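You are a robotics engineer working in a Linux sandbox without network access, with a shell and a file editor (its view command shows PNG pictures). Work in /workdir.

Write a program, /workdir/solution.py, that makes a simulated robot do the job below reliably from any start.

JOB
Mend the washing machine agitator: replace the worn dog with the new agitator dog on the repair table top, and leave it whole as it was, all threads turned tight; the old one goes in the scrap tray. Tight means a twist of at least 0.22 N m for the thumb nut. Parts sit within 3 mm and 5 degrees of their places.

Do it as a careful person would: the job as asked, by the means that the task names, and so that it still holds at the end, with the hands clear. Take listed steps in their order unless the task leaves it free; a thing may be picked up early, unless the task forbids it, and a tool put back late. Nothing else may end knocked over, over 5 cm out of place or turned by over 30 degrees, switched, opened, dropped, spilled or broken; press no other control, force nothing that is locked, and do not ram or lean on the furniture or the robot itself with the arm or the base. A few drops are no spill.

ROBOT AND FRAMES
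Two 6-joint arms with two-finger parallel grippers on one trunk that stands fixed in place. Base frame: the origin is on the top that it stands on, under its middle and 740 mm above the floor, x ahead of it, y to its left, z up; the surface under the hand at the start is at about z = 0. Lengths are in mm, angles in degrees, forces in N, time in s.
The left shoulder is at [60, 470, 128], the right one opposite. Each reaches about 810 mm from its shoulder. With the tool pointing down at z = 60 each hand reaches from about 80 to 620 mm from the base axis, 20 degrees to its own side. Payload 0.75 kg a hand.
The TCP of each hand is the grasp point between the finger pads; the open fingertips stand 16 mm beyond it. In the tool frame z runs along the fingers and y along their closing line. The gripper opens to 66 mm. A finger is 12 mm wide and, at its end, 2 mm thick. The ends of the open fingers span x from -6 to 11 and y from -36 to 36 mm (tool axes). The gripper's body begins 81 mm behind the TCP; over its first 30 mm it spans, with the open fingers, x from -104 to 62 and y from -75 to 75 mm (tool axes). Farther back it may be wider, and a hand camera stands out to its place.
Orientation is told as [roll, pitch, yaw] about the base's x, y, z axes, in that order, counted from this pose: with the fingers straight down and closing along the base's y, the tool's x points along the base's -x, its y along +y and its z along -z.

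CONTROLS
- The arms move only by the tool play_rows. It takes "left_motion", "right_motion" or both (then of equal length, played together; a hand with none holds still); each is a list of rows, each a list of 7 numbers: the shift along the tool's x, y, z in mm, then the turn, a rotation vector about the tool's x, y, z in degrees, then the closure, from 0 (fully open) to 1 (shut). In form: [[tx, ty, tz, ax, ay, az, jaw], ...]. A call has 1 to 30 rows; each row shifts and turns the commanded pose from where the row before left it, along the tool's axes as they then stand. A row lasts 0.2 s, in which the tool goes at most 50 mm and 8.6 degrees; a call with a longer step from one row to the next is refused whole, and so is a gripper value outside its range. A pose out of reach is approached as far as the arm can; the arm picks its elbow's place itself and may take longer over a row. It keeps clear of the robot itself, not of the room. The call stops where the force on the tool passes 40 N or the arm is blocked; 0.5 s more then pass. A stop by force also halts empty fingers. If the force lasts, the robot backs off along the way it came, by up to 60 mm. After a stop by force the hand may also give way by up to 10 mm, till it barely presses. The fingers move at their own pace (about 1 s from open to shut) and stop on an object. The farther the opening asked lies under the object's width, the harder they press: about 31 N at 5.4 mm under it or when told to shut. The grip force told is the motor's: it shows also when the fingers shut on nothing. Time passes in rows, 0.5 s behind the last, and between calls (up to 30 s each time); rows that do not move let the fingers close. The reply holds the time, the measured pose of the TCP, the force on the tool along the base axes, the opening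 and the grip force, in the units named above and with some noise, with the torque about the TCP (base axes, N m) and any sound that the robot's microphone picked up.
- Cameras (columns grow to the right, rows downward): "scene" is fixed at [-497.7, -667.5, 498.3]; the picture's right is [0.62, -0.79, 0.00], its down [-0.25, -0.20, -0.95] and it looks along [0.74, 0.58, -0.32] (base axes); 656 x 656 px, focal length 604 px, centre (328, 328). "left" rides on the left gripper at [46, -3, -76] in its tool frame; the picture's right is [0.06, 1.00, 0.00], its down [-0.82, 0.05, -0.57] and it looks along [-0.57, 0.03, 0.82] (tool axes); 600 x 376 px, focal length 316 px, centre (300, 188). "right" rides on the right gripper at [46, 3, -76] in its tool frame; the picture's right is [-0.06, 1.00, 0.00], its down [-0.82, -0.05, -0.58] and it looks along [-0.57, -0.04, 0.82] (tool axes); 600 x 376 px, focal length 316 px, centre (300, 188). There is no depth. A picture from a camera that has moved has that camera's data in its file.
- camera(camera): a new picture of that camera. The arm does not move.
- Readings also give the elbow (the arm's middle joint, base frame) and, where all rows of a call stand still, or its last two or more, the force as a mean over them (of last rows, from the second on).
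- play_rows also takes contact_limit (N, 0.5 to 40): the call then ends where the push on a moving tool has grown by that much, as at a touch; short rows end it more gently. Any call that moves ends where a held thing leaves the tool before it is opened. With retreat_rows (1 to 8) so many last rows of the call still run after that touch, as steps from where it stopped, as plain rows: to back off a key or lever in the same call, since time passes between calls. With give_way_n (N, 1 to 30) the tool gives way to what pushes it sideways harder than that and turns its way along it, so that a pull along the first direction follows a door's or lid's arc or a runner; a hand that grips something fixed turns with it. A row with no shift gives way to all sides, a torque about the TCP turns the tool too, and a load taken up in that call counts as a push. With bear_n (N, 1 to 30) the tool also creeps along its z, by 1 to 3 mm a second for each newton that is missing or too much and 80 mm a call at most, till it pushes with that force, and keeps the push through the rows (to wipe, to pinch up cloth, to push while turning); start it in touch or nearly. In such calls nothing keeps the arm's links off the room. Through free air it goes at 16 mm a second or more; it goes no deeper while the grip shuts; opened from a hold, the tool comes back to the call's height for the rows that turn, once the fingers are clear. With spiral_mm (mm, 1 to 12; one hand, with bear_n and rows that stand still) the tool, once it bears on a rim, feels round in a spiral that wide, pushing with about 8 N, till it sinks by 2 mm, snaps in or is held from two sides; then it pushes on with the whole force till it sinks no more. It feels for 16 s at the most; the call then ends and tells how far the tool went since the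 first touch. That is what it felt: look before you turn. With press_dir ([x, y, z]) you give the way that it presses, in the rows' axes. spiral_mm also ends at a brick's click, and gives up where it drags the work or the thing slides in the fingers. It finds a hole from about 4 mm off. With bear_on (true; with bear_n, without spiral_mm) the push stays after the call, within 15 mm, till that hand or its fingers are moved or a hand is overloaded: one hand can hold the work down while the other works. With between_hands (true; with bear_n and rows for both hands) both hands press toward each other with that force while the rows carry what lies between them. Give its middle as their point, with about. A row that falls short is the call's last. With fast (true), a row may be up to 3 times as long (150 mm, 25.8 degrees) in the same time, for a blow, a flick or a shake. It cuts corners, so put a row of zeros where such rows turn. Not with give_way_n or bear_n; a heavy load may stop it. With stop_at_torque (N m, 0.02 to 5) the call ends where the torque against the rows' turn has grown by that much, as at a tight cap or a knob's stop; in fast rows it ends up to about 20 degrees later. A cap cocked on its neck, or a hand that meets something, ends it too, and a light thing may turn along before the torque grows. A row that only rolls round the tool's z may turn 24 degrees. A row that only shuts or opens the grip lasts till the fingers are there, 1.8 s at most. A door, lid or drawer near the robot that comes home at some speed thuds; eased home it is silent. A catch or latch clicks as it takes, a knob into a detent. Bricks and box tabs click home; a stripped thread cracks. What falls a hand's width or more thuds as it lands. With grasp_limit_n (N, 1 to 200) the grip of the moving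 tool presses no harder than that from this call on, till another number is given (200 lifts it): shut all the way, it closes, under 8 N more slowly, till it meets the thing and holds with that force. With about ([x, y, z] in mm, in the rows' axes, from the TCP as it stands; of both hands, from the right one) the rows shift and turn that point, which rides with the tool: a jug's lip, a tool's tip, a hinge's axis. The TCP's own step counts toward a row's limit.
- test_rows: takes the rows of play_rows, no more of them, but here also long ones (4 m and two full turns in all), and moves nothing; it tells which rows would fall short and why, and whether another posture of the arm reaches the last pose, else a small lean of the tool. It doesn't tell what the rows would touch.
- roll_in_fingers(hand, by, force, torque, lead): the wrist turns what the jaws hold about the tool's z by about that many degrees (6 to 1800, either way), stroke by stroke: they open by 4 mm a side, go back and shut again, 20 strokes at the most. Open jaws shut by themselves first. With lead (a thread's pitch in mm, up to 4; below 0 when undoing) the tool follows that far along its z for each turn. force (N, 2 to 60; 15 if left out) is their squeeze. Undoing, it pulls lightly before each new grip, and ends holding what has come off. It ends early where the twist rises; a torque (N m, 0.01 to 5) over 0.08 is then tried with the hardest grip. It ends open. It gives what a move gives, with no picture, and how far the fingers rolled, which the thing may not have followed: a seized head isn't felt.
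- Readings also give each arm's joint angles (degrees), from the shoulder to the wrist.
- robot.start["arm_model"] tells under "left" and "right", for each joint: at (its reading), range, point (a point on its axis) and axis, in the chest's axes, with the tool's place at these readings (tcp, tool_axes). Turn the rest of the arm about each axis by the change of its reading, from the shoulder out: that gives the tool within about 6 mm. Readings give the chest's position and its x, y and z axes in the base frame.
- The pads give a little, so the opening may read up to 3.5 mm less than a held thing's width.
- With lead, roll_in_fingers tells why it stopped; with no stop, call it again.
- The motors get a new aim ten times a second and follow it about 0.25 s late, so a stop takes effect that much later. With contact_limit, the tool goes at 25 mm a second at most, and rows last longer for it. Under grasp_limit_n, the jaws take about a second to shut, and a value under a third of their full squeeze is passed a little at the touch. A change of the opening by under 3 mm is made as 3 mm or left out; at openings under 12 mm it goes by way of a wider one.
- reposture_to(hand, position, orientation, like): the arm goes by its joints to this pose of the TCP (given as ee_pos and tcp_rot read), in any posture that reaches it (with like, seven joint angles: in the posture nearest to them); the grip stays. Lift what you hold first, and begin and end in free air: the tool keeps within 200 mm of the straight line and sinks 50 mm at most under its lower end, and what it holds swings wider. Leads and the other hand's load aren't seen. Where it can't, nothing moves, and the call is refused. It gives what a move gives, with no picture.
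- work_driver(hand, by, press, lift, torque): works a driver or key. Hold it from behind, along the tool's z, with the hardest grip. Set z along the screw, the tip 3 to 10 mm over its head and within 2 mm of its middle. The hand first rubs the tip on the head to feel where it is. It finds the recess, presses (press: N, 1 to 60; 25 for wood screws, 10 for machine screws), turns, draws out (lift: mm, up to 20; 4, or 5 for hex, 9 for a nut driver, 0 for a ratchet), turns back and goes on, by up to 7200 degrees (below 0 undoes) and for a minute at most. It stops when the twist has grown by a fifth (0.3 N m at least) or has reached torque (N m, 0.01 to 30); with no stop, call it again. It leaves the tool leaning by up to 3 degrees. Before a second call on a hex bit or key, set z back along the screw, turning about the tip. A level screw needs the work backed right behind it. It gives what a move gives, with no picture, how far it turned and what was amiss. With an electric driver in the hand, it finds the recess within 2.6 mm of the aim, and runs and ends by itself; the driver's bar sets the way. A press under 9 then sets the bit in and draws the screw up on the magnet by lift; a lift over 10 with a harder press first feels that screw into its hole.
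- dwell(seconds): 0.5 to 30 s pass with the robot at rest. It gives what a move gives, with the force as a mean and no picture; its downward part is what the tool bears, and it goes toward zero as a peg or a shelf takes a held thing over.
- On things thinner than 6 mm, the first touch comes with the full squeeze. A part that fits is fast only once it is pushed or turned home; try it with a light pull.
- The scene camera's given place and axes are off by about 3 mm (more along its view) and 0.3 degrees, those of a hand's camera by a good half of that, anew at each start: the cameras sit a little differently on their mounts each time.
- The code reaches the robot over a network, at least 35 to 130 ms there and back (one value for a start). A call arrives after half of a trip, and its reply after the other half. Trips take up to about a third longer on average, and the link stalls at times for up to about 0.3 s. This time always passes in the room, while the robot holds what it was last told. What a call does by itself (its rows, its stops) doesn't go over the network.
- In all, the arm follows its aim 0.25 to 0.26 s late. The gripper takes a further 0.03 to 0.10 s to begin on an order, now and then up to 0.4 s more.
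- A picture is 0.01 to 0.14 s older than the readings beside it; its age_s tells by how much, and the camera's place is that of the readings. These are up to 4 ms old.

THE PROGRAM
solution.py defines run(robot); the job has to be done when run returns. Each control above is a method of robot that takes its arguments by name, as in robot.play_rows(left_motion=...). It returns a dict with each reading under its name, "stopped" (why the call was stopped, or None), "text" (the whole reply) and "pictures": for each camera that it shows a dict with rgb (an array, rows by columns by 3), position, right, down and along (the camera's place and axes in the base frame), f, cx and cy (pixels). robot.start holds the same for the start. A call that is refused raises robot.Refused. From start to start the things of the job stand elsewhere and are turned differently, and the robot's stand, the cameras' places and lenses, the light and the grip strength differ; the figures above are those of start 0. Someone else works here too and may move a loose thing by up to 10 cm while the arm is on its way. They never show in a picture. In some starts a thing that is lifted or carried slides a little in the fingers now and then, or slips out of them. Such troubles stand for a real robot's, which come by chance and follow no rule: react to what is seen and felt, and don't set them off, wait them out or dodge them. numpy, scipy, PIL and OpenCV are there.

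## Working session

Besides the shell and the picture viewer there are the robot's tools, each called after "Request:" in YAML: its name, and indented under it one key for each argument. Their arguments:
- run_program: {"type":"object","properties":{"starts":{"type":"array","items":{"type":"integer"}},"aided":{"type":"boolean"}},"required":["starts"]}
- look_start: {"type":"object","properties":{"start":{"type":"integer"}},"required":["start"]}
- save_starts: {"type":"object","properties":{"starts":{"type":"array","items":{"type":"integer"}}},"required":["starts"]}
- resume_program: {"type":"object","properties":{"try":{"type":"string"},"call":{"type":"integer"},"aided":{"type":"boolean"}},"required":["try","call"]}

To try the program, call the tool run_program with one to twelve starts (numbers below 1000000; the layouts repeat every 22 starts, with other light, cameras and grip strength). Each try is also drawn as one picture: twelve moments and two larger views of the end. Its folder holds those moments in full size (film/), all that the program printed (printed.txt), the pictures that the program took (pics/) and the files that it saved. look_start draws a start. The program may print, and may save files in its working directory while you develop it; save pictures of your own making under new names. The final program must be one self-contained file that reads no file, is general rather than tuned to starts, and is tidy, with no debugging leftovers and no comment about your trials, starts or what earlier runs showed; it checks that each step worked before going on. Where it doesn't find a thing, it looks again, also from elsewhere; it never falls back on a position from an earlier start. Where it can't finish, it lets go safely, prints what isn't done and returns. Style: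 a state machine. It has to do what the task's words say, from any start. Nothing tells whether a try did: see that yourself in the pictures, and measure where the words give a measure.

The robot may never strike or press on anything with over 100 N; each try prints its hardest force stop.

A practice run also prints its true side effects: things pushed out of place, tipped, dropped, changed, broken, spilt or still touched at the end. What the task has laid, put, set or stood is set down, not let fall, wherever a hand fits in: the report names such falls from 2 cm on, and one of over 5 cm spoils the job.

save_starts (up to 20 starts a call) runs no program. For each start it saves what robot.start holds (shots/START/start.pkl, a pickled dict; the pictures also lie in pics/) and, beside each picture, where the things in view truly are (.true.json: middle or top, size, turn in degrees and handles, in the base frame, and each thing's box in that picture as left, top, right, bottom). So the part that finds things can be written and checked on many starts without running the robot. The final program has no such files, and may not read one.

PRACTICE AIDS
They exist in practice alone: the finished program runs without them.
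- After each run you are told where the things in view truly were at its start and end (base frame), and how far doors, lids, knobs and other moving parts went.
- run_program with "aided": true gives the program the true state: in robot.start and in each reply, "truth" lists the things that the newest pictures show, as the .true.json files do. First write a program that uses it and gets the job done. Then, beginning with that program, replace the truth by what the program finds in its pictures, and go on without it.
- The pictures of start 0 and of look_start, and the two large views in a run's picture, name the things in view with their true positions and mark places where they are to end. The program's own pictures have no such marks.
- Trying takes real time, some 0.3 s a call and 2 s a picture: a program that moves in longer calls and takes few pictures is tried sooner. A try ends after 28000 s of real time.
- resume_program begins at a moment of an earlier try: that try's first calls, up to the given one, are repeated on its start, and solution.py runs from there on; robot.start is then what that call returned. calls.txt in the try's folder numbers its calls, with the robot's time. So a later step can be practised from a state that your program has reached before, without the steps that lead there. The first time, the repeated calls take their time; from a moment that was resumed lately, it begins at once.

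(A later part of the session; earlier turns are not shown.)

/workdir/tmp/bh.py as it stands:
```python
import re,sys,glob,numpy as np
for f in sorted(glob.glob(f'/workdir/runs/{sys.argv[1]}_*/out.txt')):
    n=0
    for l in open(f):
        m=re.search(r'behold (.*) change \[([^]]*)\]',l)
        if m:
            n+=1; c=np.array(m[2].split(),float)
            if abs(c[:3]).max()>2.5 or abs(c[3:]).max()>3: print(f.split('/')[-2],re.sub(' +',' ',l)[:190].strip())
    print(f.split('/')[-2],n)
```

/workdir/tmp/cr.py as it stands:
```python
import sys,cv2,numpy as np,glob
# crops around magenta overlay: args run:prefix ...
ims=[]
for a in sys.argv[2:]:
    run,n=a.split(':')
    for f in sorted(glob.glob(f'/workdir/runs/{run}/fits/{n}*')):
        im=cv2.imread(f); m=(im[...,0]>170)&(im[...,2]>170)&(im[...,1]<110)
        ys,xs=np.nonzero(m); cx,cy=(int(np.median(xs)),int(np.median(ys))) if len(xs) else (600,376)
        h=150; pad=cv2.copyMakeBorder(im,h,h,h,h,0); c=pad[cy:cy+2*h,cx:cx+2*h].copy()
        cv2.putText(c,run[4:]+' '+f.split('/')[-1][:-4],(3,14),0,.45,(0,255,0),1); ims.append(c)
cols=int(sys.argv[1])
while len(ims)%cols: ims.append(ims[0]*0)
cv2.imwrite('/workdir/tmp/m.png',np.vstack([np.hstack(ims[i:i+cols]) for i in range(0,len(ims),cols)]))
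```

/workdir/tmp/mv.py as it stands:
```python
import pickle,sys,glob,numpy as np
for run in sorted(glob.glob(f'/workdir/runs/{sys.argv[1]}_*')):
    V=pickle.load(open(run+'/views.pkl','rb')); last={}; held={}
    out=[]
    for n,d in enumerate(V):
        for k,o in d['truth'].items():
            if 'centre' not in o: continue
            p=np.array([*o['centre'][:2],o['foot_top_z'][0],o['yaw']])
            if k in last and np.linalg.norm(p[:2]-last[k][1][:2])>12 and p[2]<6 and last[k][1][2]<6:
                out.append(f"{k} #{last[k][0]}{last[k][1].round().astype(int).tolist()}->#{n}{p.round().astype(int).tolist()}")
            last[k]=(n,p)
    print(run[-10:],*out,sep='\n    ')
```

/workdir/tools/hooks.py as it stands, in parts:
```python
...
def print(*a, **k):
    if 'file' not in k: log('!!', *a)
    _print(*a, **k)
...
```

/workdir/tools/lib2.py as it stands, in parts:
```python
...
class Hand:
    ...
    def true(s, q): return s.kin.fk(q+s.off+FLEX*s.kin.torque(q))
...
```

```bash
cd /workdir; cat > tmp/l.sh <<'E'
#!/bin/bash
# l.sh run pattern before after [filter]
grep -v "${5:-zzzz}" /workdir/runs/$1/out.txt | grep -m1 -B$3 -A$4 -- "$2" | sed -E 's/ t[0-9]+ r[0-9]+\]/]/; s/ +/ /g; s/,0\.0\)/)/g; s/all\[[0-9.]*\]//' | cut -c1-170
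E
chmod +x tmp/l.sh; tmp/l.sh 030_start1 '!!' 22 14 'settle'; echo; tmp/l.sh 030_start12 '!!' 10 30 'settle'
```

```text
[314] lower (248.5,482.5,23.1|-2.2,2.8) 3.0 -> 11.1 at (248.1,482.7,34.2|-2.1,3.2) F 25.1
[314] release left
[316] grip 32.0 -> 32.2 (247.4,482.8,35.4|-2.2,3.2)
[318] sight worn dog (249.3,482.4,8.3|178.2) 14.0 -> True (247.7,481.5,7.7|177.7) T(250,482,4|176,0) #67 e0.79 c0.38 all[0.79, 0.45]
[318] STATE DOG_IN cpu 33 mem 274
[318] put_on new dog
[320] fly left (174.5,212.3,245.0|2.3) -> miss [ 1.78 -0.87 -0.84] q [-66. -14. 103. -1. 91. -69.]
[321] sight agitator (201.9,213.4,-0.3|-177.7) 14.0 -> True (199.2,212.9,-0.3|-178.3) T(204,211,0|-89,0) #68 e0.77 c0.58 
[321] approach new dog 
[322] grip 32.0 -> 32.2 (176.3,211.4,244.3|2.2,0.3)
[325] fly left (58.6,-64.3,56.7|-148.8,52.0) -> miss [-0.5 0.22 -2.42] q [-74. 35. 89. -62. 57. 108.]
[326] sight new dog (52.5,-68.0,0.2|-148.8) 14.0 -> True (56.6,-68.2,-1.9|-147.0) T(52,-67,0|-149,0) #69 e0.93 c0.30 all[0.93, 0.37, 0.47, 0.39]
[332] lower (62.6,-64.3,19.6|-147.0,52.0) 7.0 -> -0.2 at (62.6,-63.6,19.4|-146.8,51.9) F 1.7
[333] sight new dog (56.6,-68.2,-1.9|-147.0) 14.0 -> True (57.1,-68.8,-1.1|-149.4) T(52,-67,0|-149,0) #70 e0.84 c-0.16 all[0.84, 0.62, 0.55, 0.59]
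[339] grip 0.0 -> 17.2 (63.1,-65.4,19.7|-149.4,51.9)
[339] lift left
[342] pull 25.0 -> True F -4.6 (63.1,-65.3,26.2|-149.2,51.9)
[345] behold new dog change [ 0.25 -0.07 2.22 0.3 6.62 0.06] hold [12.4 -0.07 20.47] (56.1,-70.3,29.7|-149.4,6.9) T(53,-68,32|-152,0) #71 e0.84 c0.47 
[345] set_down left (490.0,585.0,0.0|-60.0)
[348] fly left (484.5,594.5,56.2|-59.7,58.6) -> miss [-2.02 -0.01 -0.83] q [ 38. 31. 100. -61. 74. 128.]
[349] behold new dog change [ 0.41 -0.03 -1.25 0.21 -0.06 0.38] hold [12.81 -0.1 19.22] (487.3,586.1,34.4|-60.3) T(487,582,26|-62,5) #72 e0.87 c0.50 
[352] lower (485.2,593.4,11.0|-59.3,58.6) 3.0 -> 29.1 at (486.5,595.5,40.0|-59.5,58.6) F 11.9
[352] !! While trying to set in the new dog: the new dog meets something above the table.
[352] recover 
[353] set_down left (490.0,600.0,0.0|-60.0)
[354] fly left (485.2,608.4,56.0|-59.3,58.6) -> miss [-2.4 0.22 -1.65] q [ 40. 33. 98. -60. 75. 127.]
[355] behold new dog change [ 0.07 -0.05 -0.14 0.3 0.02 0.09] hold [12.88 -0.15 19.07] (487.3,600.3,33.3|-59.8,0.7) T(487,596,24|-61,5) #73 e0.89 c0.44 
[358] lower (485.2,608.3,10.9|-59.0,58.6) 3.0 -> 29.5 at (487.7,610.1,40.4|-59.1,58.7) F 12.9
[358] !! While trying to set in the new dog: the new dog meets something above the table.
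[358] recover 
[359] set_down left (490.0,600.0,0.0|-60.0)
[360] fly left (485.2,608.3,55.9|-59.0,58.6) -> miss [-0.66 -2.01 -0.83] q [ 39. 33. 98. -60. 75. 127.]
[361] behold new dog change [-0.02 -0.1 0.01 0.34 0.01 0.16] hold [12.87 -0.25 19.09] (489.1,597.9,34.2|-60.7,0.4) T(489,594,25|-62,5) #74 e0.93 c0.43 
[364] lower (485.2,608.3,10.9|-58.7,58.6) 3.0 -> 28.4 at (487.5,607.7,39.4|-59.2,58.9) F 12.2
[364] !! While trying to set in the new dog: the new dog meets something above the table.
[364] recover 
[365] set_down left (490.0,600.0,0.0|-60.0)

[55] fly right (260.0,-470.0,360.0|-0.0) -> miss [1.79 2.05 0.3 ] q [ 1. -24. 87. -2. 117. 0.]
[56] fly left (199.1,9.3,292.7|-150.0,15.0) -> miss [-1.86 1.58 2.69] q [-67. 29. 36. -17. 112. 77.]
[57] sight agitator (197.0,8.2,0.0|-0.0) 14.0 -> True (196.2,8.2,0.2|-0.0) T(195,7,0|-106,0) #23 e0.93 c0.26 
[62] lower (198.3,9.3,231.9|-150.0,15.0) 7.0 -> -0.3 at (199.4,7.9,231.6|-150.2,14.9) F 4.7
[63] sight agitator (196.2,8.2,0.2|-0.0) 14.0 -> True (196.4,9.0,0.4|-0.0) T(195,7,0|-106,0) #24 e0.89 c0.25 
[65] >> heard: pop
[65] grip 0.0 -> 28.0 (198.0,10.2,233.6|-150.3,15.0)
[65] lift left
[66] >> heard: snap
[73] pull 25.0 -> False F 3.9 (200.3,10.5,233.4|-150.0,14.8)
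[73] !! While trying to take off the cup: the cup is stuck.
[73] recover 
[73] release left
[75] grip 54.0 -> 53.9 (200.4,10.7,233.4|-149.9,14.9)
[77] grip 65.9 -> 66.1 (199.6,12.4,295.2|-150.0,14.9)
[77] mounted cup
[78] fly left (242.0,82.0,343.4|-120.0,15.0) -> miss [2.39 0.22 0.12] q [-59. 15. 49. -14. 108. 56.]
[79] sight agitator (196.4,9.0,0.4|-0.0) 20.0 -> True (198.8,8.5,0.4|0.0) T(197,8,0|-106,0) #25 e0.86 c0.48 
[79] gauge cup -> 0.5 seat 161.0 T(197,8,161|-106,0) #25 e0.95 c0.88 
[79] STATE CUP_OFF cpu 21 mem 330
[79] take_off cup
[79] approach cup 
[80] grip 54.0 -> 53.9 (244.5,83.2,343.5|-119.5,14.9)
[81] fly left (200.8,9.6,292.7|-150.0,15.0) -> miss [-1.35 -0.1 0.32] q [-67. 30. 35. -17. 112. 77.]
[82] sight agitator (198.8,8.5,0.4|0.0) 14.0 -> True (198.2,8.8,0.0|0.0) T(197,8,0|-106,0) #26 e0.95 c0.28 
[89] lower (200.2,9.9,231.7|-150.0,15.0) 7.0 -> 0.8 at (200.4,9.8,232.5|-149.8,14.9) F 4.0
[90] sight agitator (198.2,8.8,0.0|0.0) 14.0 -> True (198.2,9.3,0.4|0.0) T(197,8,0|-106,0) #27 e0.86 c0.26 
[91] grip 0.0 -> 28.0 (199.9,10.3,231.5|-150.2,15.0)
[91] lift left
[95] >> heard: pop
[95] pull 25.0 -> True F -5.1 (198.9,10.6,241.7|-150.0,15.2)
[98] behold cup change [ 0.37 -0.06 0.02 -0.61 -0.28 0.01] hold [16.61 -0.06 68.24] (197.7,11.1,219.8|0.1,0.5) T(196,9,219|-105,1) #28 e0.92 c0.46 
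[98] set_down left (415.0,450.0,0.0|120.0)
[99] >> heard: thud, thud
[99] >> stopped in row 5 (left hand): the held thing left the tool; the commanded pose is now the measured one
[99] !! While trying to take off the cup: the cup has left the fingers.
[99] recover 
[100] grip 12.0 -> 11.9 (182.7,69.9,341.8|-150.1,0.1)
[100] locate cup
[101] fly left (199.8,148.5,217.2|-100.0,15.0) -> miss [-0.02 -0.74 0.07] q [-61. -9. 103. -10. 74. 41.]
[102] sight cup (182.8,69.0,0.0|0.7) 33.0 -> False (182.8,69.0,0.0|0.7) T(124,246,-6|-140,90) #29 e0.00 c-1.00 
```

```bash
cd /workdir; tmp/l.sh 030_start14 '!!' 22 4 'settle'; echo; tmp/l.sh 030_start15 '!!' 8 12 'settle';  echo; tmp/l.sh 030_start18 '!!' 14 12 'zzz'
```

```text
[53] sight scrap tray (232.5,471.2,0.0|60.0) 44.5 -> True (225.8,461.5,0.4|84.2) T(229,458,0|-96,0) #21 e0.88 c0.93 
[53] locate new dog
[54] fly left (260.0,470.0,360.0|-0.0) -> miss [ 0.56 -1.31 -0.78] q [ -0. -24. 88. -2. 116. 1.]
[56] fly right (181.5,-74.2,142.2|-20.0,15.0) -> miss [ 0.93 -2.49 -1.53] q [65. 12. 92. 16. 77. 85.]
[57] sight new dog (164.0,-64.0,0.0|-0.0) 18.0 -> True (161.4,-61.7,-0.8|-133.8) T(161,-62,0|-134,0) #22 e0.87 c0.86 all[0.63, 0.65, 0.87, 0.87]
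[57] workplace -> left (182.7,244.2,0.0|-0.0) sleeve(415.0,300.0,0.0|60.0) retainer(390.0,475.0,0.0|120.0) nut(315.0,600.0,0.0|60.0) cup(515.0,425.0,0.0|-0.0)
[57] STATE CUP_OFF cpu 20 mem 268
[57] take_off cup
[57] approach cup 
[58] grip 54.0 -> 54.0 (260.7,468.8,360.1|0.3,0.3)
[60] fly right (260.0,-470.0,360.0|-0.0) -> miss [ 1.19 -0.36 -0.49] q [ -1. -24. 88. 1. 117. 2.]
[61] fly left (96.6,216.4,291.8|30.0,30.0) -> miss [-1.06 -0.22 1.75] q [-59. -23. 105. -32. 96. -91.]
[62] sight agitator (92.7,214.2,0.0|-0.0) 14.0 -> True (92.2,213.7,0.3|-0.0) T(91,212,0|-125,0) #23 e0.99 c0.89 
[68] lower (96.1,215.9,231.1|30.0,30.0) 7.0 -> 0.5 at (95.9,216.2,231.5|30.0,30.0) F 2.7
[69] sight agitator (92.2,213.7,0.3|-0.0) 14.0 -> True (92.3,213.4,0.8|-0.0) T(91,212,0|-125,0) #24 e0.97 c0.83 
[70] grip 0.0 -> 28.3 (95.4,215.8,230.8|29.9,29.9)
[70] lift left
[71] >> heard: pop
[73] pull 25.0 -> True F -4.5 (95.1,216.1,238.3|30.1,29.8)
[76] behold cup change [ 0.28 -0.28 -0.11 -0.05 0.16 -0. ] hold [-30.71 -0.28 61.68] (93.2,214.8,221.7|0.2,0.2) T(92,214,221|-125,0) #25 e0.97 c0.75 
[76] set_down left (515.0,425.0,0.0|-0.0)
[78] >> stopped in row 18 (left hand): the force on the tool passed its limit at 53 N (the readings are from after the stop); the commanded pose is now the measured one
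[78] !! While trying to take off the cup: the left arm was stopped: stopped in row 18 (left hand): the force on the tool passed its limit at 53 N (the readings are from a
[78] recover 
[78] set_down left (465.0,325.0,0.0|-60.0)
[79] >> stopped in row 3 (left hand): the force on the tool passed its limit at 46 N (the readings are from after the stop); the commanded pose is now the measured one
[79] !! While trying to take off the cup: the left arm was stopped: stopped in row 3 (left hand): the force on the tool passed its limit at 46 N (the readings are from af

[290] sight agitator (234.6,-138.5,0.4|-0.0) 14.0 -> True (234.6,-137.8,1.4|-0.0) T(238,-138,0|-117,0) #57 e0.67 c0.53 
[296] lower (234.6,-137.8,160.4|60.0) 7.0 -> -0.1 at (234.5,-136.9,160.3|59.9,0.3) F 3.6
[297] sight agitator (234.6,-137.8,1.4|-0.0) 14.0 -> True (234.7,-138.4,1.4|-0.0) T(238,-138,0|-117,0) #58 e0.69 c0.48 
[299] grip 0.0 -> 47.2 (235.3,-138.2,160.1|60.0,0.2)
[299] lift right
[303] pull 25.0 -> True F -4.2 (235.1,-138.5,170.7|59.9,0.3)
[306] behold sleeve change [ 0.07 0.94 0.09 -0.1 -0.19 -0. ] hold [ 0.56 0.94 98.82] (236.1,-132.9,220.3|-0.1,0.4) T(240,-133,218|-117,0) #59 e0.85 c0.53 
[306] set_down right (465.0,-175.0,0.0|-0.0)
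[306] !! While trying to take off the sleeve: there is no clear way for the right arm.
[306] recover 
[307] set_down right (440.0,-175.0,0.0|-0.0)
[310] fly right (441.1,-174.6,133.8|60.0,0.2) -> miss [-4.22 -0.91 -1.19] q [ 37. 26. 72. 1. 82. -25.]
[311] behold sleeve change [ 0.31 0.03 -0.07 -0.02 0.2 -0. ] hold [ 0.87 0.97 98.74] (435.7,-176.0,33.9|0.1,0.1) T(439,-177,31|-117,0) #60 e0.78 c0.53 
[317] lower (441.1,-174.6,88.7|60.0,0.1) 3.0 -> 12.4 at (442.3,-173.8,101.1|60.2,0.7) F 9.4
[317] release right
[319] grip 66.0 -> 65.9 (442.8,-173.3,101.2|60.2,0.9)
[321] sight sleeve (442.1,-173.4,2.4|0.2) 14.0 -> True (442.5,-173.7,2.5|0.2) T(445,-175,0|-117,0) #61 e0.81 c0.62 
[321] locate agitator
[322] fly right (243.4,-149.1,321.3|-40.0,15.0) -> miss [1.15 3.4 1.09] q [ 51. 5. 68. 17. 106. 94.]
[323] sight agitator (234.7,-138.4,1.4|-0.0) 67.0 -> False (234.7,-138.4,1.4|-0.0) T(238,-138,0|-117,0) #62 e0.50 c-0.00 
[324] fly right (193.0,-252.2,321.0|100.0,15.0) -> miss [1.73 0.38 0.36] q [ 48. -23. 96. 13. 97. -51.]

[287] scrap_dog 
[289] fly right (220.4,-270.1,256.5|50.0) -> miss [ 0.9 0.38 -0.13] q [ 55. -19. 105. -7. 92. -0.]
[290] grip 66.0 -> 65.8 (221.3,-269.7,256.3|49.9,0.1)
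[291] sight agitator (220.4,-270.1,0.5|-147.0) 6.0 -> True (219.8,-271.0,-0.5|-145.0) T(224,-274,0|-54,0) #59 e0.78 c0.28 
[291] gauge worn dog -> -0.75 seat 112.0 T(202,-290,112|-144,0) #59 e1.00 c0.24 
[291] approach worn dog 
[292] grip 32.0 -> 31.9 (221.7,-270.1,256.4|49.9,0.3)
[293] fly right (193.7,-289.2,245.8|-145.0,30.0) -> miss [-0.41 1.62 0.69] q [ 71. -43. 128. -24. 68. -147.]
[294] sight agitator (219.8,-271.0,-0.5|-145.0) 14.0 -> True (220.9,-271.2,0.3|-145.0) T(224,-274,0|-54,0) #60 e0.82 c0.52 
[296] settle (194.8,-289.4,164.1|-145.0,30.0) 1.5 3.0 -> [-0.57 0.97 0.9 0.15 0.27 -0.2 ]
[301] lower (194.8,-289.4,136.1|-145.0,30.0) 7.0 -> 0.0 at (194.5,-289.9,136.1|-144.9,29.9) F 2.1
[302] sight agitator (220.9,-271.2,0.3|-145.0) 14.0 -> True (221.8,-269.3,1.1|-145.2) T(224,-274,0|-54,0) #61 e0.70 c0.42 
[305] settle (195.6,-287.5,136.9|-145.2,30.0) 0.7 -> [ 0.6 0.09 0.14 0.05 -0.6 -0.05]
[306] grip 0.0 -> 24.1 (195.9,-287.2,137.0|-145.2,30.4)
[306] !! While trying to put the worn dog in the scrap tray: the worn dog was missed by the fingers.
[306] recover 
[307] grip 36.1 -> 36.1 (194.6,-287.6,136.2|-145.2,30.0)
[308] mounted worn dog
[310] fly right (194.0,-297.0,403.4|-100.0,15.0) -> miss [1.92 1.84 0.6 ] q [ 48. -24. 80. 2. 109. 147.]
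[311] sight agitator (221.8,-269.3,1.1|-145.2) 20.0 -> True (219.1,-273.3,0.6|-144.0) T(224,-274,0|-54,0) #62 e0.81 c0.56 
[311] gauge worn dog -> 9.0 seat 112.0 T(203,-291,112|-143,0) #62 e0.78 c0.20 
[311] STATE DOG_OUT cpu 46 mem 278
[311] scrap_dog 
[312] fly right (219.1,-273.3,256.6|51.0) -> miss [-0.58 0.48 0.03] q [ 55. -20. 106. -7. 92. -2.]
[313] grip 66.0 -> 66.1 (218.9,-273.0,256.7|51.2,0.2)
[314] sight agitator (219.1,-271.8,0.6|-144.0) 6.0 -> True (219.8,-271.2,-0.3|-144.4) T(224,-274,0|-54,0) #63 e0.78 c0.40 
[314] gauge worn dog -> -1.25 seat 112.0 T(203,-291,112|-143,0) #63 e0.98 c0.41 
```

```bash
cd /workdir; python3 - <<'E'
import cv2,numpy as np,glob
ims=[]
for s in (1,12,14):
    im=cv2.imread(f'runs/030_start{s}/film.png'); ims.append(im[600:])
cv2.imwrite('tmp/m.png',np.vstack(ims))
E
ls runs/030_start14/film runs/030_start14/pics | head -30; tail -12 runs/030_start14/calls.txt | cut -c1-200; grep -n "fly\|!!" runs/030_start14/out.txt | tail -12 | cut -c1-150
```

```text
runs/030_start14/film:
00_0s.png
01_12s.png
02_28s.png
03_39s.png
04_59s.png
05_76s.png
06_99s.png
07_120s.png
08_134s.png
09_156s.png
10_174s.png
11_185s.png

runs/030_start14/pics:
000_left.json
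000_left.png
000_right.json
000_right.png
000_scene.json
000_scene.png
004_left.json
004_left.png
006_left.json
006_left.png
009_left.json
009_left.png
011_left.json
011_left.png
014_left.json
74 166.7 s play_rows
75 168.7 s play_rows
76 168.7 s camera
77 170.5 s play_rows
78 174.5 s play_rows
79 175.7 s play_rows
80 176.9 s play_rows
81 178.2 s play_rows
82 179.4 s play_rows
83 180.8 s play_rows
84 182.1 s play_rows
85 185.2 s play_rows
63:[54 t134 r227]   fly left (260.0,470.0,360.0|-0.0,0.0) -> miss [ 0.56 -1.31 -0.78] q [ -0. -24.  88.  -2. 116.   1.]
64:[56 t140 r235]   fly right (181.5,-74.2,142.2|-20.0,15.0) -> miss [ 0.93 -2.49 -1.53] q [65. 12. 92. 16. 77. 85.]
71:[60 t153 r264]   fly right (260.0,-470.0,360.0|-0.0,0.0) -> miss [ 1.19 -0.36 -0.49] q [ -1. -24.  88.   1. 117.   2.]
72:[61 t156 r268]   fly left (96.6,216.4,291.8|30.0,30.0) -> miss [-1.06 -0.22  1.75] q [-59. -23. 105. -32.  96. -91.]
85:[78 t174 r314] !! While trying to take off the cup: the left arm was stopped: stopped in row 18 (left hand): the force on the tool passed its limit
89:[79 t176 r318] !! While trying to take off the cup: the left arm was stopped: stopped in row 3 (left hand): the force on the tool passed its limit 
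93:[80 t177 r321] !! While trying to take off the cup: the left arm was stopped: stopped in row 4 (left hand): the force on the tool passed its limit 
97:[81 t178 r324] !! While trying to take off the cup: the left arm was stopped: stopped in row 4 (left hand): the force on the tool passed its limit 
101:[82 t179 r327] !! While trying to take off the cup: the left arm was stopped: stopped in row 4 (left hand): the force on the tool passed its limit
105:[83 t181 r330] !! While trying to take off the cup: the left arm was stopped: stopped in row 4 (left hand): the force on the tool passed its limit
109:[85 t185 r340]  fly left (260.0,470.0,360.0|-0.0,0.0) -> miss [ 0.86 -2.02 -1.48] q [ -1. -24.  88.  -2. 116.   1.]
110:[85 t185 r340] !! Not done: take off the cup; slide the agitator to where a hand can work on it; unscrew the nut; take off the retainer; take off 
```

View /workdir/tmp/m.png

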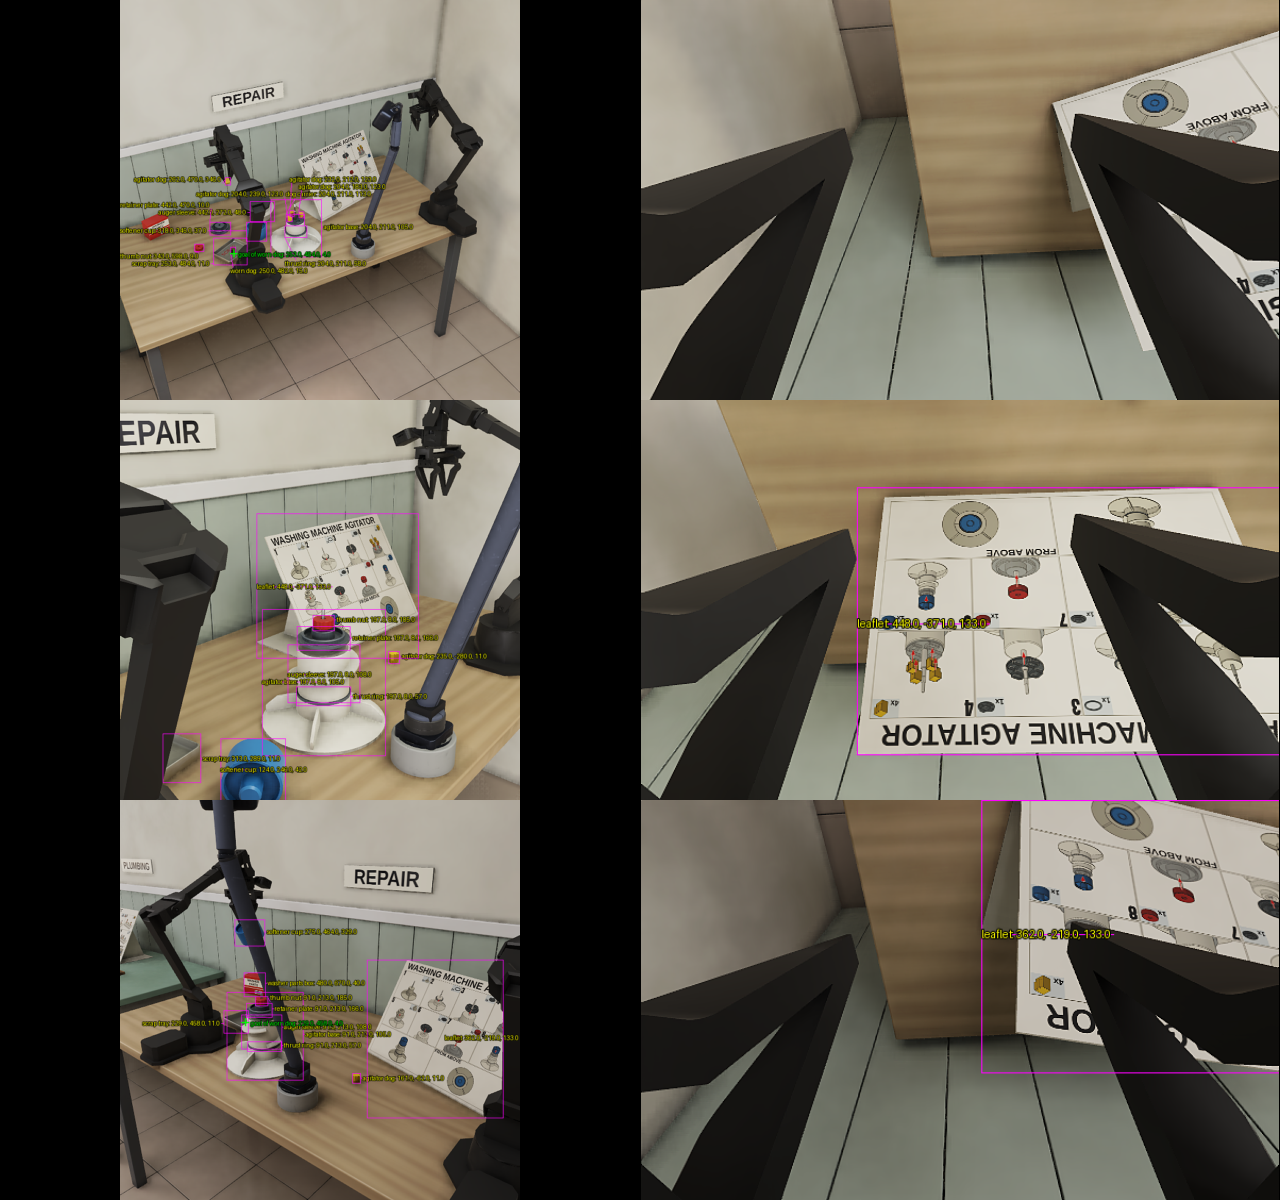

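```bash
cd /workdir; python3 - <<'E'
import cv2,numpy as np,glob
a=cv2.imread('runs/030_start14/film/10_174s.png'); f=sorted(glob.glob('runs/030_start1/film/*')); print(f[-4:], a.shape)
b=cv2.imread(f[-3])
cv2.imwrite('tmp/m.png',np.hstack([a,b]))
E
grep -h "truly\|parts box" -r shots/*/pics/000_scene.true.json 2>/dev/null | head -2 | cut -c1-200; ls shots | head -30 | tr '\n' ' '; python3 - <<'E'
import json,glob
for s in range(22):
    T={}
    for f in glob.glob(f'/workdir/shots/{s}/pics/*.true.json'):
        j=json.load(open(f)); j=j if isinstance(j,list) else j.get('things',j)
        for o in j: T[o['name']]=o
    print(s,' '.join(f"{k.split()[-1]}{[int(x) for x in (o.get('centre') or o.get('top'))[:2]]}" for k,o in T.items() if k in('leaflet','washer parts box','agitator base','scrap tray','agitator dog')), [k for k in T if k not in('leaflet','washer parts box','agitator base','scrap tray','agitator dog','thrust ring','auger sleeve','retainer plate','softener cup','scrap')], T.get('leaflet',{}).get('yaw'))
E
```

```text
['runs/030_start1/film/08_317s.png', 'runs/030_start1/film/09_417s.png', 'runs/030_start1/film/10_514s.png', 'runs/030_start1/film/11_607s.png'] (400, 640, 3)
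{"time_s": 0.0, "things": [{"name": "agitator base", "centre": [199.0, -99.0, 105.0], "size": [220.0, 220.0, 210.0], "yaw": -104.0, "tilt": 0, "foot_top_z": [0.0, 210.0], "box": [252, 408, 384, 473]},
{"time_s": 0.0, "things": [{"name": "agitator base", "centre": [131.0, -220.0, 105.0], "size": [220.0, 220.0, 210.0], "yaw": -118.0, "tilt": 0, "foot_top_z": [0.0, 210.0], "box": [290, 289, 384, 370]}
0 1 10 11 12 13 14 15 16 17 18 19 2 20 21 3 4 5 6 7 8 9 0 base[199, -99] dog[39, -170] leaflet[507, -301] box[530, 420] [] -91.0
1 base[142, 231] tray[253, 484] leaflet[411, -129] [] -75.0
2 base[86, -255] dog[237, -472] leaflet[395, -541] box[480, 320] [] -80.0
3 base[103, 222] dog[271, -76] leaflet[420, -197] tray[260, 537] [] -97.0
4 base[131, -230] leaflet[441, -528] box[530, 320] [] -92.0
5 base[107, -213] dog[270, -486] leaflet[440, -599] box[530, 320] [] -90.0
6 base[249, 17] dog[158, -273] leaflet[409, -355] tray[371, 261] [] -90.0
7 base[203, 244] dog[212, -98] tray[270, 486] leaflet[429, -154] [] -98.0
8 base[166, 186] dog[140, 11] tray[364, 425] [] None
9 base[197, -115] dog[200, -362] leaflet[443, -407] box[530, 420] tray[212, 225] [] -87.0
10 base[204, 224] dog[171, -53] tray[279, 531] [] None
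11 base[77, 231] dog[217, -67] tray[239, 477] leaflet[472, -136] [] -73.0
12 base[195, 7] dog[235, -280] tray[313, 289] leaflet[448, -371] [] -91.0
13 base[131, -220] dog[240, -414] leaflet[412, -406] box[530, 320] [] -85.0
14 base[91, 212] dog[161, -62] leaflet[362, -219] tray[229, 458] [] -104.0
15 base[216, -103] dog[240, -401] leaflet[390, -488] box[530, 420] tray[166, 227] [] -95.0
16 base[150, 235] dog[176, -31] tray[288, 500] leaflet[392, -224] [] -75.0
17 base[83, 201] dog[178, -128] tray[226, 537] leaflet[416, -114] [] -75.0
18 base[211, -142] dog[19, -205] leaflet[525, -411] box[530, 420] [] -87.0
19 base[194, -45] dog[209, -341] leaflet[482, -334] box[530, 420] tray[154, 279] [] -102.0
20 base[152, 211] dog[279, -5] tray[264, 472] leaflet[446, 10] [] -80.0
21 base[36, -238] dog[224, -323] leaflet[435, -354] box[480, 370] [] -88.0
```

View /workdir/tmp/m.png

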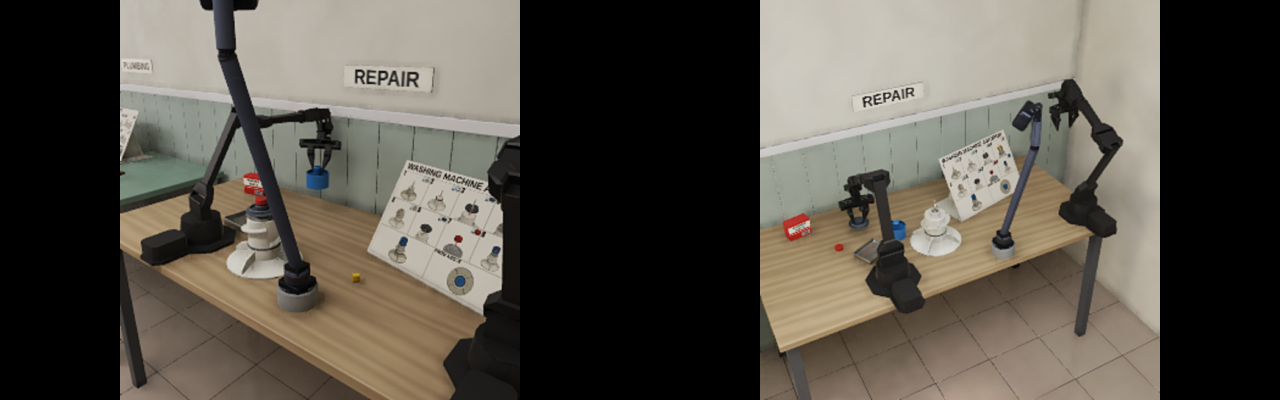

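```bash
cd /workdir; tmp/l.sh 030_start18 'row 1 steps' 8 6 'settle'; echo; tmp/l.sh 030_start7 '!!' 5 3 'settle'; echo; tmp/l.sh 030_start7 'not seen on' 4 8 'settle';  echo; tmp/l.sh 030_start4 '!!' 8 6 'settle'; echo; tmp/l.sh 030_start11 '!!' 8 6 'settle'; python3 tmp/bh.py 030 | cut -c1-170; python3 tmp/mv.py 030 | grep -v "agitator base"
```

```text
[424] grip 32.0 -> 31.9 (199.2,-284.3,246.2|34.8,0.2)
[426] fly right (19.7,-191.0,56.8|-163.4,52.0) -> miss [ 0.02 -1.04 2.18] q [ 74. 15. 123. 34. 78. -148.]
[427] sight new dog (12.9,-193.0,0.3|16.6) 14.0 -> True (9.4,-194.6,-0.4|105.3) T(19,-205,0|105,0) #83 e0.80 c0.69 all[0.56, 0.8, 0.61, 0.54]
[428] grip 32.0 -> 31.9 (19.8,-191.9,59.0|-164.2,51.7)
[429] fly right (16.3,-192.7,56.1|-164.7,52.0) -> miss [-0.05 0.27 0.31] q [ 75. 15. 124. 35. 77. -147.]
[430] sight new dog (9.4,-194.6,-0.4|105.3) 14.0 -> True (11.1,-194.1,0.4|100.8) T(19,-205,0|105,0) #84 e0.61 c0.67 all[0.61, 0.58, 0.61, 0.55]
[435] lower (18.1,-192.8,21.9|-169.2,52.0) 7.0 -> 2.2 at (18.5,-192.7,24.1|-169.4,51.6) F 2.9
[436] sight new dog (11.1,-194.1,0.4|100.8) 14.0 -> True (10.5,-192.5,0.8|92.4) T(19,-205,0|105,0) #85 e0.60 c0.53 all[0.6, 0.61, 0.6, 0.67]
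[436] !! While trying to set in the new dog: row 1 steps farther than a row can; nothing moved.
[436] recover 
[437] grip 43.9 -> 43.7 (17.9,-192.4,23.2|-169.4,51.6)
[438] locate agitator
[440] fly right (218.9,-279.3,413.9|-100.0,15.0) -> miss [12.78 30.71 -5.21] q [ 48. -13. 70. 5. 110. 141.]
[441] sight agitator (220.1,-271.1,-0.9|-146.1) 67.0 -> True (219.1,-272.6,-0.9|-145.9) T(224,-274,0|-54,0) #86 e0.81 c0.71 
[441] STATE DOG_IN cpu 55 mem 278

[75] behold cup change [-0.04 -0.35 -0.08 -0.03 -0.17 -0. ] hold [-0.18 -0.35 70.82] (204.6,244.4,221.5|0.2,0.1) T(203,246,222|-55,0) #25 e0.90 c0.66 
[75] set_down left (515.0,150.0,0.0|60.0)
[77] fly left (514.7,150.2,105.8|60.0,0.2) -> miss [ 1.76 -0.61 -3.48] q [-35. 46. 41. 1. 93. -94.]
[78] behold cup change [ 0.02 -0.01 -0.07 -0.03 0.01 -0. ] hold [-0.16 -0.36 70.75] (516.6,149.5,31.6|59.9,0.2) T(515,152,31|5,0) #26 e0.94 c0.66 
[80] lower (514.6,150.2,60.8|60.0,0.2) 3.0 -> 19.9 at (514.5,150.8,80.7|60.0,0.2) F -0.3
[80] !! While trying to take off the cup: the cup meets something above the table.
[80] recover 
[81] set_down left (515.0,150.0,0.0|60.0)
[82] fly left (514.6,150.2,105.8|60.0,0.2) -> miss [-1.51 1.16 1.39] q [-35. 45. 43. 1. 93. -95.]

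[139] turn_nut left -300.1 0.0 -> False j6 -149 tq -0.09 F -0.8 (205.1,242.7,200.3|92.5,0.1) seat 179.6
[141] grip 48.0 -> 47.7 (204.6,243.1,200.4|92.3,0.3)
[143] sight agitator (205.8,242.2,0.1|-0.0) 14.0 -> True (204.9,242.7,0.1|-0.0) T(203,244,0|-55,0) #40 e0.77 c0.12 
[143] gauge nut -> None seat 179.6 T(203,244,179|120,0) #40 e0.61 c-0.03 
[143] !! While trying to unscrew the nut: the nut is not seen on the stud.
[143] recover 
[144] grip 59.7 -> 59.8 (205.8,243.0,201.5|153.8,0.2)
[145] mounted nut
[146] fly left (164.7,319.7,362.3|-60.0,15.0) -> miss [ 0.49 -0.51 1.39] q [-53. -36. 96. -1. 106. 7.]
[147] sight agitator (204.9,242.7,0.1|-0.0) 20.0 -> True (205.3,242.4,-0.4|-0.0) T(203,244,0|-55,0) #41 e0.74 c0.51 
[147] gauge nut -> 0.25 seat 179.6 T(203,244,179|120,0) #41 e0.62 c0.98 
[147] STATE NUT_OFF cpu 26 mem 334
[147] unscrew 

[391] insert right new dog 3.0
[393] fly right (186.5,-236.6,247.8|-36.6,0.4) -> miss [ 2.61 1.27 -1.45] q [ 60. -17. 105. 3. 95. 99.]
[394] behold new dog change [ 0.47 0.39 -0.93 -0.01 -0.31 -0.54] hold [-0.71 1.03 24.84] (190.4,-235.1,221.5|143.2,0.8) T(182,-233,224|143,0) #75 e0.81 c0.58 
[405] lower (186.7,-237.2,129.0|-37.1,0.3) 2.5 -> 10.9 at (186.8,-236.5,139.9|-37.3,0.5) F 11.1
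[405] release right
[407] grip 32.0 -> 32.0 (186.5,-236.3,140.1|-37.3,0.6)
[409] sight agitator (209.8,-253.3,0.1|142.9) 14.0 -> True (209.7,-253.2,0.1|142.5) T(205,-253,0|-128,0) #76 e0.72 c0.69 
[409] gauge new dog -> 8.0 seat 112.0 T(186,-238,111|143,56) #76 e0.61 c0.86 
[409] !! While trying to set in the new dog: the new dog is not on its seat.
[409] recover 
[410] grip 43.7 -> 43.7 (261.3,469.2,360.1|-0.3,0.1)
[411] grip 44.0 -> 44.2 (187.0,-235.0,245.0|-37.5,0.3)
[412] mounted new dog
[413] fly right (122.8,-353.5,369.5|60.0,15.0) -> miss [ 0.71 5.2 -1.09] q [ 63. -43. 98. 2. 112. 4.]
[414] sight agitator (209.7,-253.2,0.1|142.5) 20.0 -> True (209.4,-253.9,-0.3|143.0) T(205,-253,0|-128,0) #77 e0.76 c0.60 

[413] insert left new dog 3.0
[415] fly left (182.1,227.7,248.5|-51.0,2.6) -> miss [-0.77 -2.3 -1.95] q [-64. -18. 105. -2. 92. -15.]
[416] behold new dog change [ 1.3 -0.03 -2.16 -0.06 0.04 -0.16] hold [ 0.83 0.51 24.36] (181.8,225.6,222.2|129.0,0.4) T(174,223,221|128,3) #78 e0.72 c0.46 
[425] lower (183.0,226.7,128.1|-51.1,2.6) 2.5 -> 9.5 at (183.2,226.2,137.5|-51.3,3.1) F 14.2
[425] release left
[427] grip 32.0 -> 32.2 (183.5,225.7,137.7|-51.3,3.3)
[429] sight agitator (200.8,205.5,-0.3|129.0) 14.0 -> True (200.6,205.2,0.2|129.0) T(193,202,0|-141,0) #79 e0.70 c0.63 
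[429] gauge new dog -> 3.25 seat 112.0 T(176,223,112|128,0) #79 e0.82 c0.81 
[429] !! While trying to set in the new dog: the new dog is not on its seat.
[429] recover 
[430] grip 44.2 -> 44.2 (183.5,225.6,244.4|-51.4,2.8)
[431] mounted new dog
[432] fly left (161.7,357.0,367.0|-80.0,15.0) -> miss [ 4.5 -1.89 3.1 ] q [-33. -38. 95. -14. 113. 39.]
[433] sight agitator (200.6,205.2,0.2|129.0) 20.0 -> True (199.1,206.8,0.3|129.0) T(193,202,0|-141,0) #80 e0.67 c0.54 
[433] gauge new dog -> 2.5 seat 112.0 T(176,223,112|128,0) #80 e0.81 c0.70 
030_start1 [345 t547 r1140] behold new dog change [ 0.25 -0.07 2.22 0.3 6.62 0.06] hold [12.4 -0.07 20.47] (56.1,-70.3,29.7|-149.4,6.9) T(53,-68,32|-152,0) #71 e0.84 c0.4
030_start1 18
030_start11 22
030_start12 1
030_start14 1
030_start15 8
030_start16 22
030_start18 10
030_start3 22
030_start4 22
030_start5 20
030_start7 23
030_start8 22
030_start1
30_start11
    thumb nut #89[510, 444, 0, -22]->#96[427, 466, 0, -22]
30_start12
30_start14
30_start15
30_start16
    retainer plate #83[496, 490, 0, -9]->#84[434, 478, 0, -9]
30_start18
030_start3
030_start4
030_start5
030_start7
030_start8
```

```bash
cd /workdir; tmp/l.sh 030_start4 'mounted new' 0 8 'settle'; tmp/l.sh 030_start4 'insert right sleeve' 0 10 'settle'; python3 - <<'E'
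import pickle
V=pickle.load(open('/workdir/runs/030_start4/views.pkl','rb'))
for n in (75,76,77,78,79):
    for k,o in V[n]['truth'].items():
        if 'dog' in k and 'carrier' not in k: print(n,k,o['centre'],o['yaw'],o['tilt'],o['foot_top_z'])
E
python3 tmp/cr.py 5 030_start4:075 030_start4:076_g 030_start4:077_g 030_start4:078 030_start11:079_g 030_start1:071 030_start18:083 030_start18:084 030_start18:085 030_start7:040_g
```

```text
[412] mounted new dog
[413] fly right (122.8,-353.5,369.5|60.0,15.0) -> miss [ 0.71 5.2 -1.09] q [ 63. -43. 98. 2. 112. 4.]
[414] sight agitator (209.7,-253.2,0.1|142.5) 20.0 -> True (209.4,-253.9,-0.3|143.0) T(205,-253,0|-128,0) #77 e0.76 c0.60 
[414] gauge new dog -> -7.25 seat 112.0 T(186,-238,111|143,56) #77 e0.69 c0.65 
[414] STATE DOG_IN cpu 35 mem 277
[414] put_on new dog
[414] STATE SLEEVE_ON cpu 35 mem 277
[414] put_on sleeve
[415] fly right (209.4,-253.9,245.0|60.5) -> miss [ 0.81 -0.07 0.14] q [ 54. -18. 106. 3. 94. -4.]
[441] insert right sleeve 3.0
[443] fly right (211.3,-252.4,321.8|60.5,0.2) -> miss [2.78 2.27 0.13] q [ 54. -15. 88. 3. 109. -5.]
[444] behold sleeve change [ 0.07 0.12 -0. -0.08 0.02 -0. ] hold [ 1.02 1.51 99.81] (213.0,-250.1,222.1|0.6,0.3) T(208,-250,221|-133,0) #82 e0.86 c0.53 
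[471] lower (211.4,-252.4,151.5|60.5,0.3) 3.5 -> 8.5 at (210.9,-253.5,160.0|60.5,0.5) F 14.9
[471] release right
[473] grip 66.0 -> 65.8 (210.8,-253.7,160.1|60.6,0.8)
[475] sight agitator (209.9,-252.9,-0.3|142.9) 14.0 -> True (209.5,-253.1,-0.3|142.9) T(205,-253,0|-128,0) #83 e0.78 c0.48 
[475] gauge sleeve -> -0.5 seat 60.0 T(204,-253,60|-133,0) #83 e0.78 c0.57 
[475] STATE RETAINER_ON cpu 36 mem 277
[475] put_on retainer
[476] fly right (209.5,-253.1,245.0|60.5) -> miss [-0.12 -0.29 -0.96] q [ 54. -18. 106. 3. 94. -4.]
75 agitator dog [182.0, -233.0, 235.0] 143.0 0 [224.0, 246.0]
75 worn dog [146.0, 125.0, 15.0] -152.0 0 [4.0, 26.0]
76 agitator dog [186.0, -238.0, 124.0] 143.0 56 [111.0, 137.0]
76 worn dog [146.0, 125.0, 15.0] -152.0 0 [4.0, 26.0]
77 agitator dog [186.0, -238.0, 124.0] 143.0 56 [111.0, 137.0]
77 worn dog [146.0, 125.0, 15.0] -152.0 0 [4.0, 26.0]
78 agitator dog [186.0, -238.0, 124.0] 143.0 56 [111.0, 137.0]
78 worn dog [146.0, 125.0, 15.0] -152.0 0 [4.0, 26.0]
79 worn dog [146.0, 125.0, 15.0] -152.0 0 [4.0, 26.0]
```

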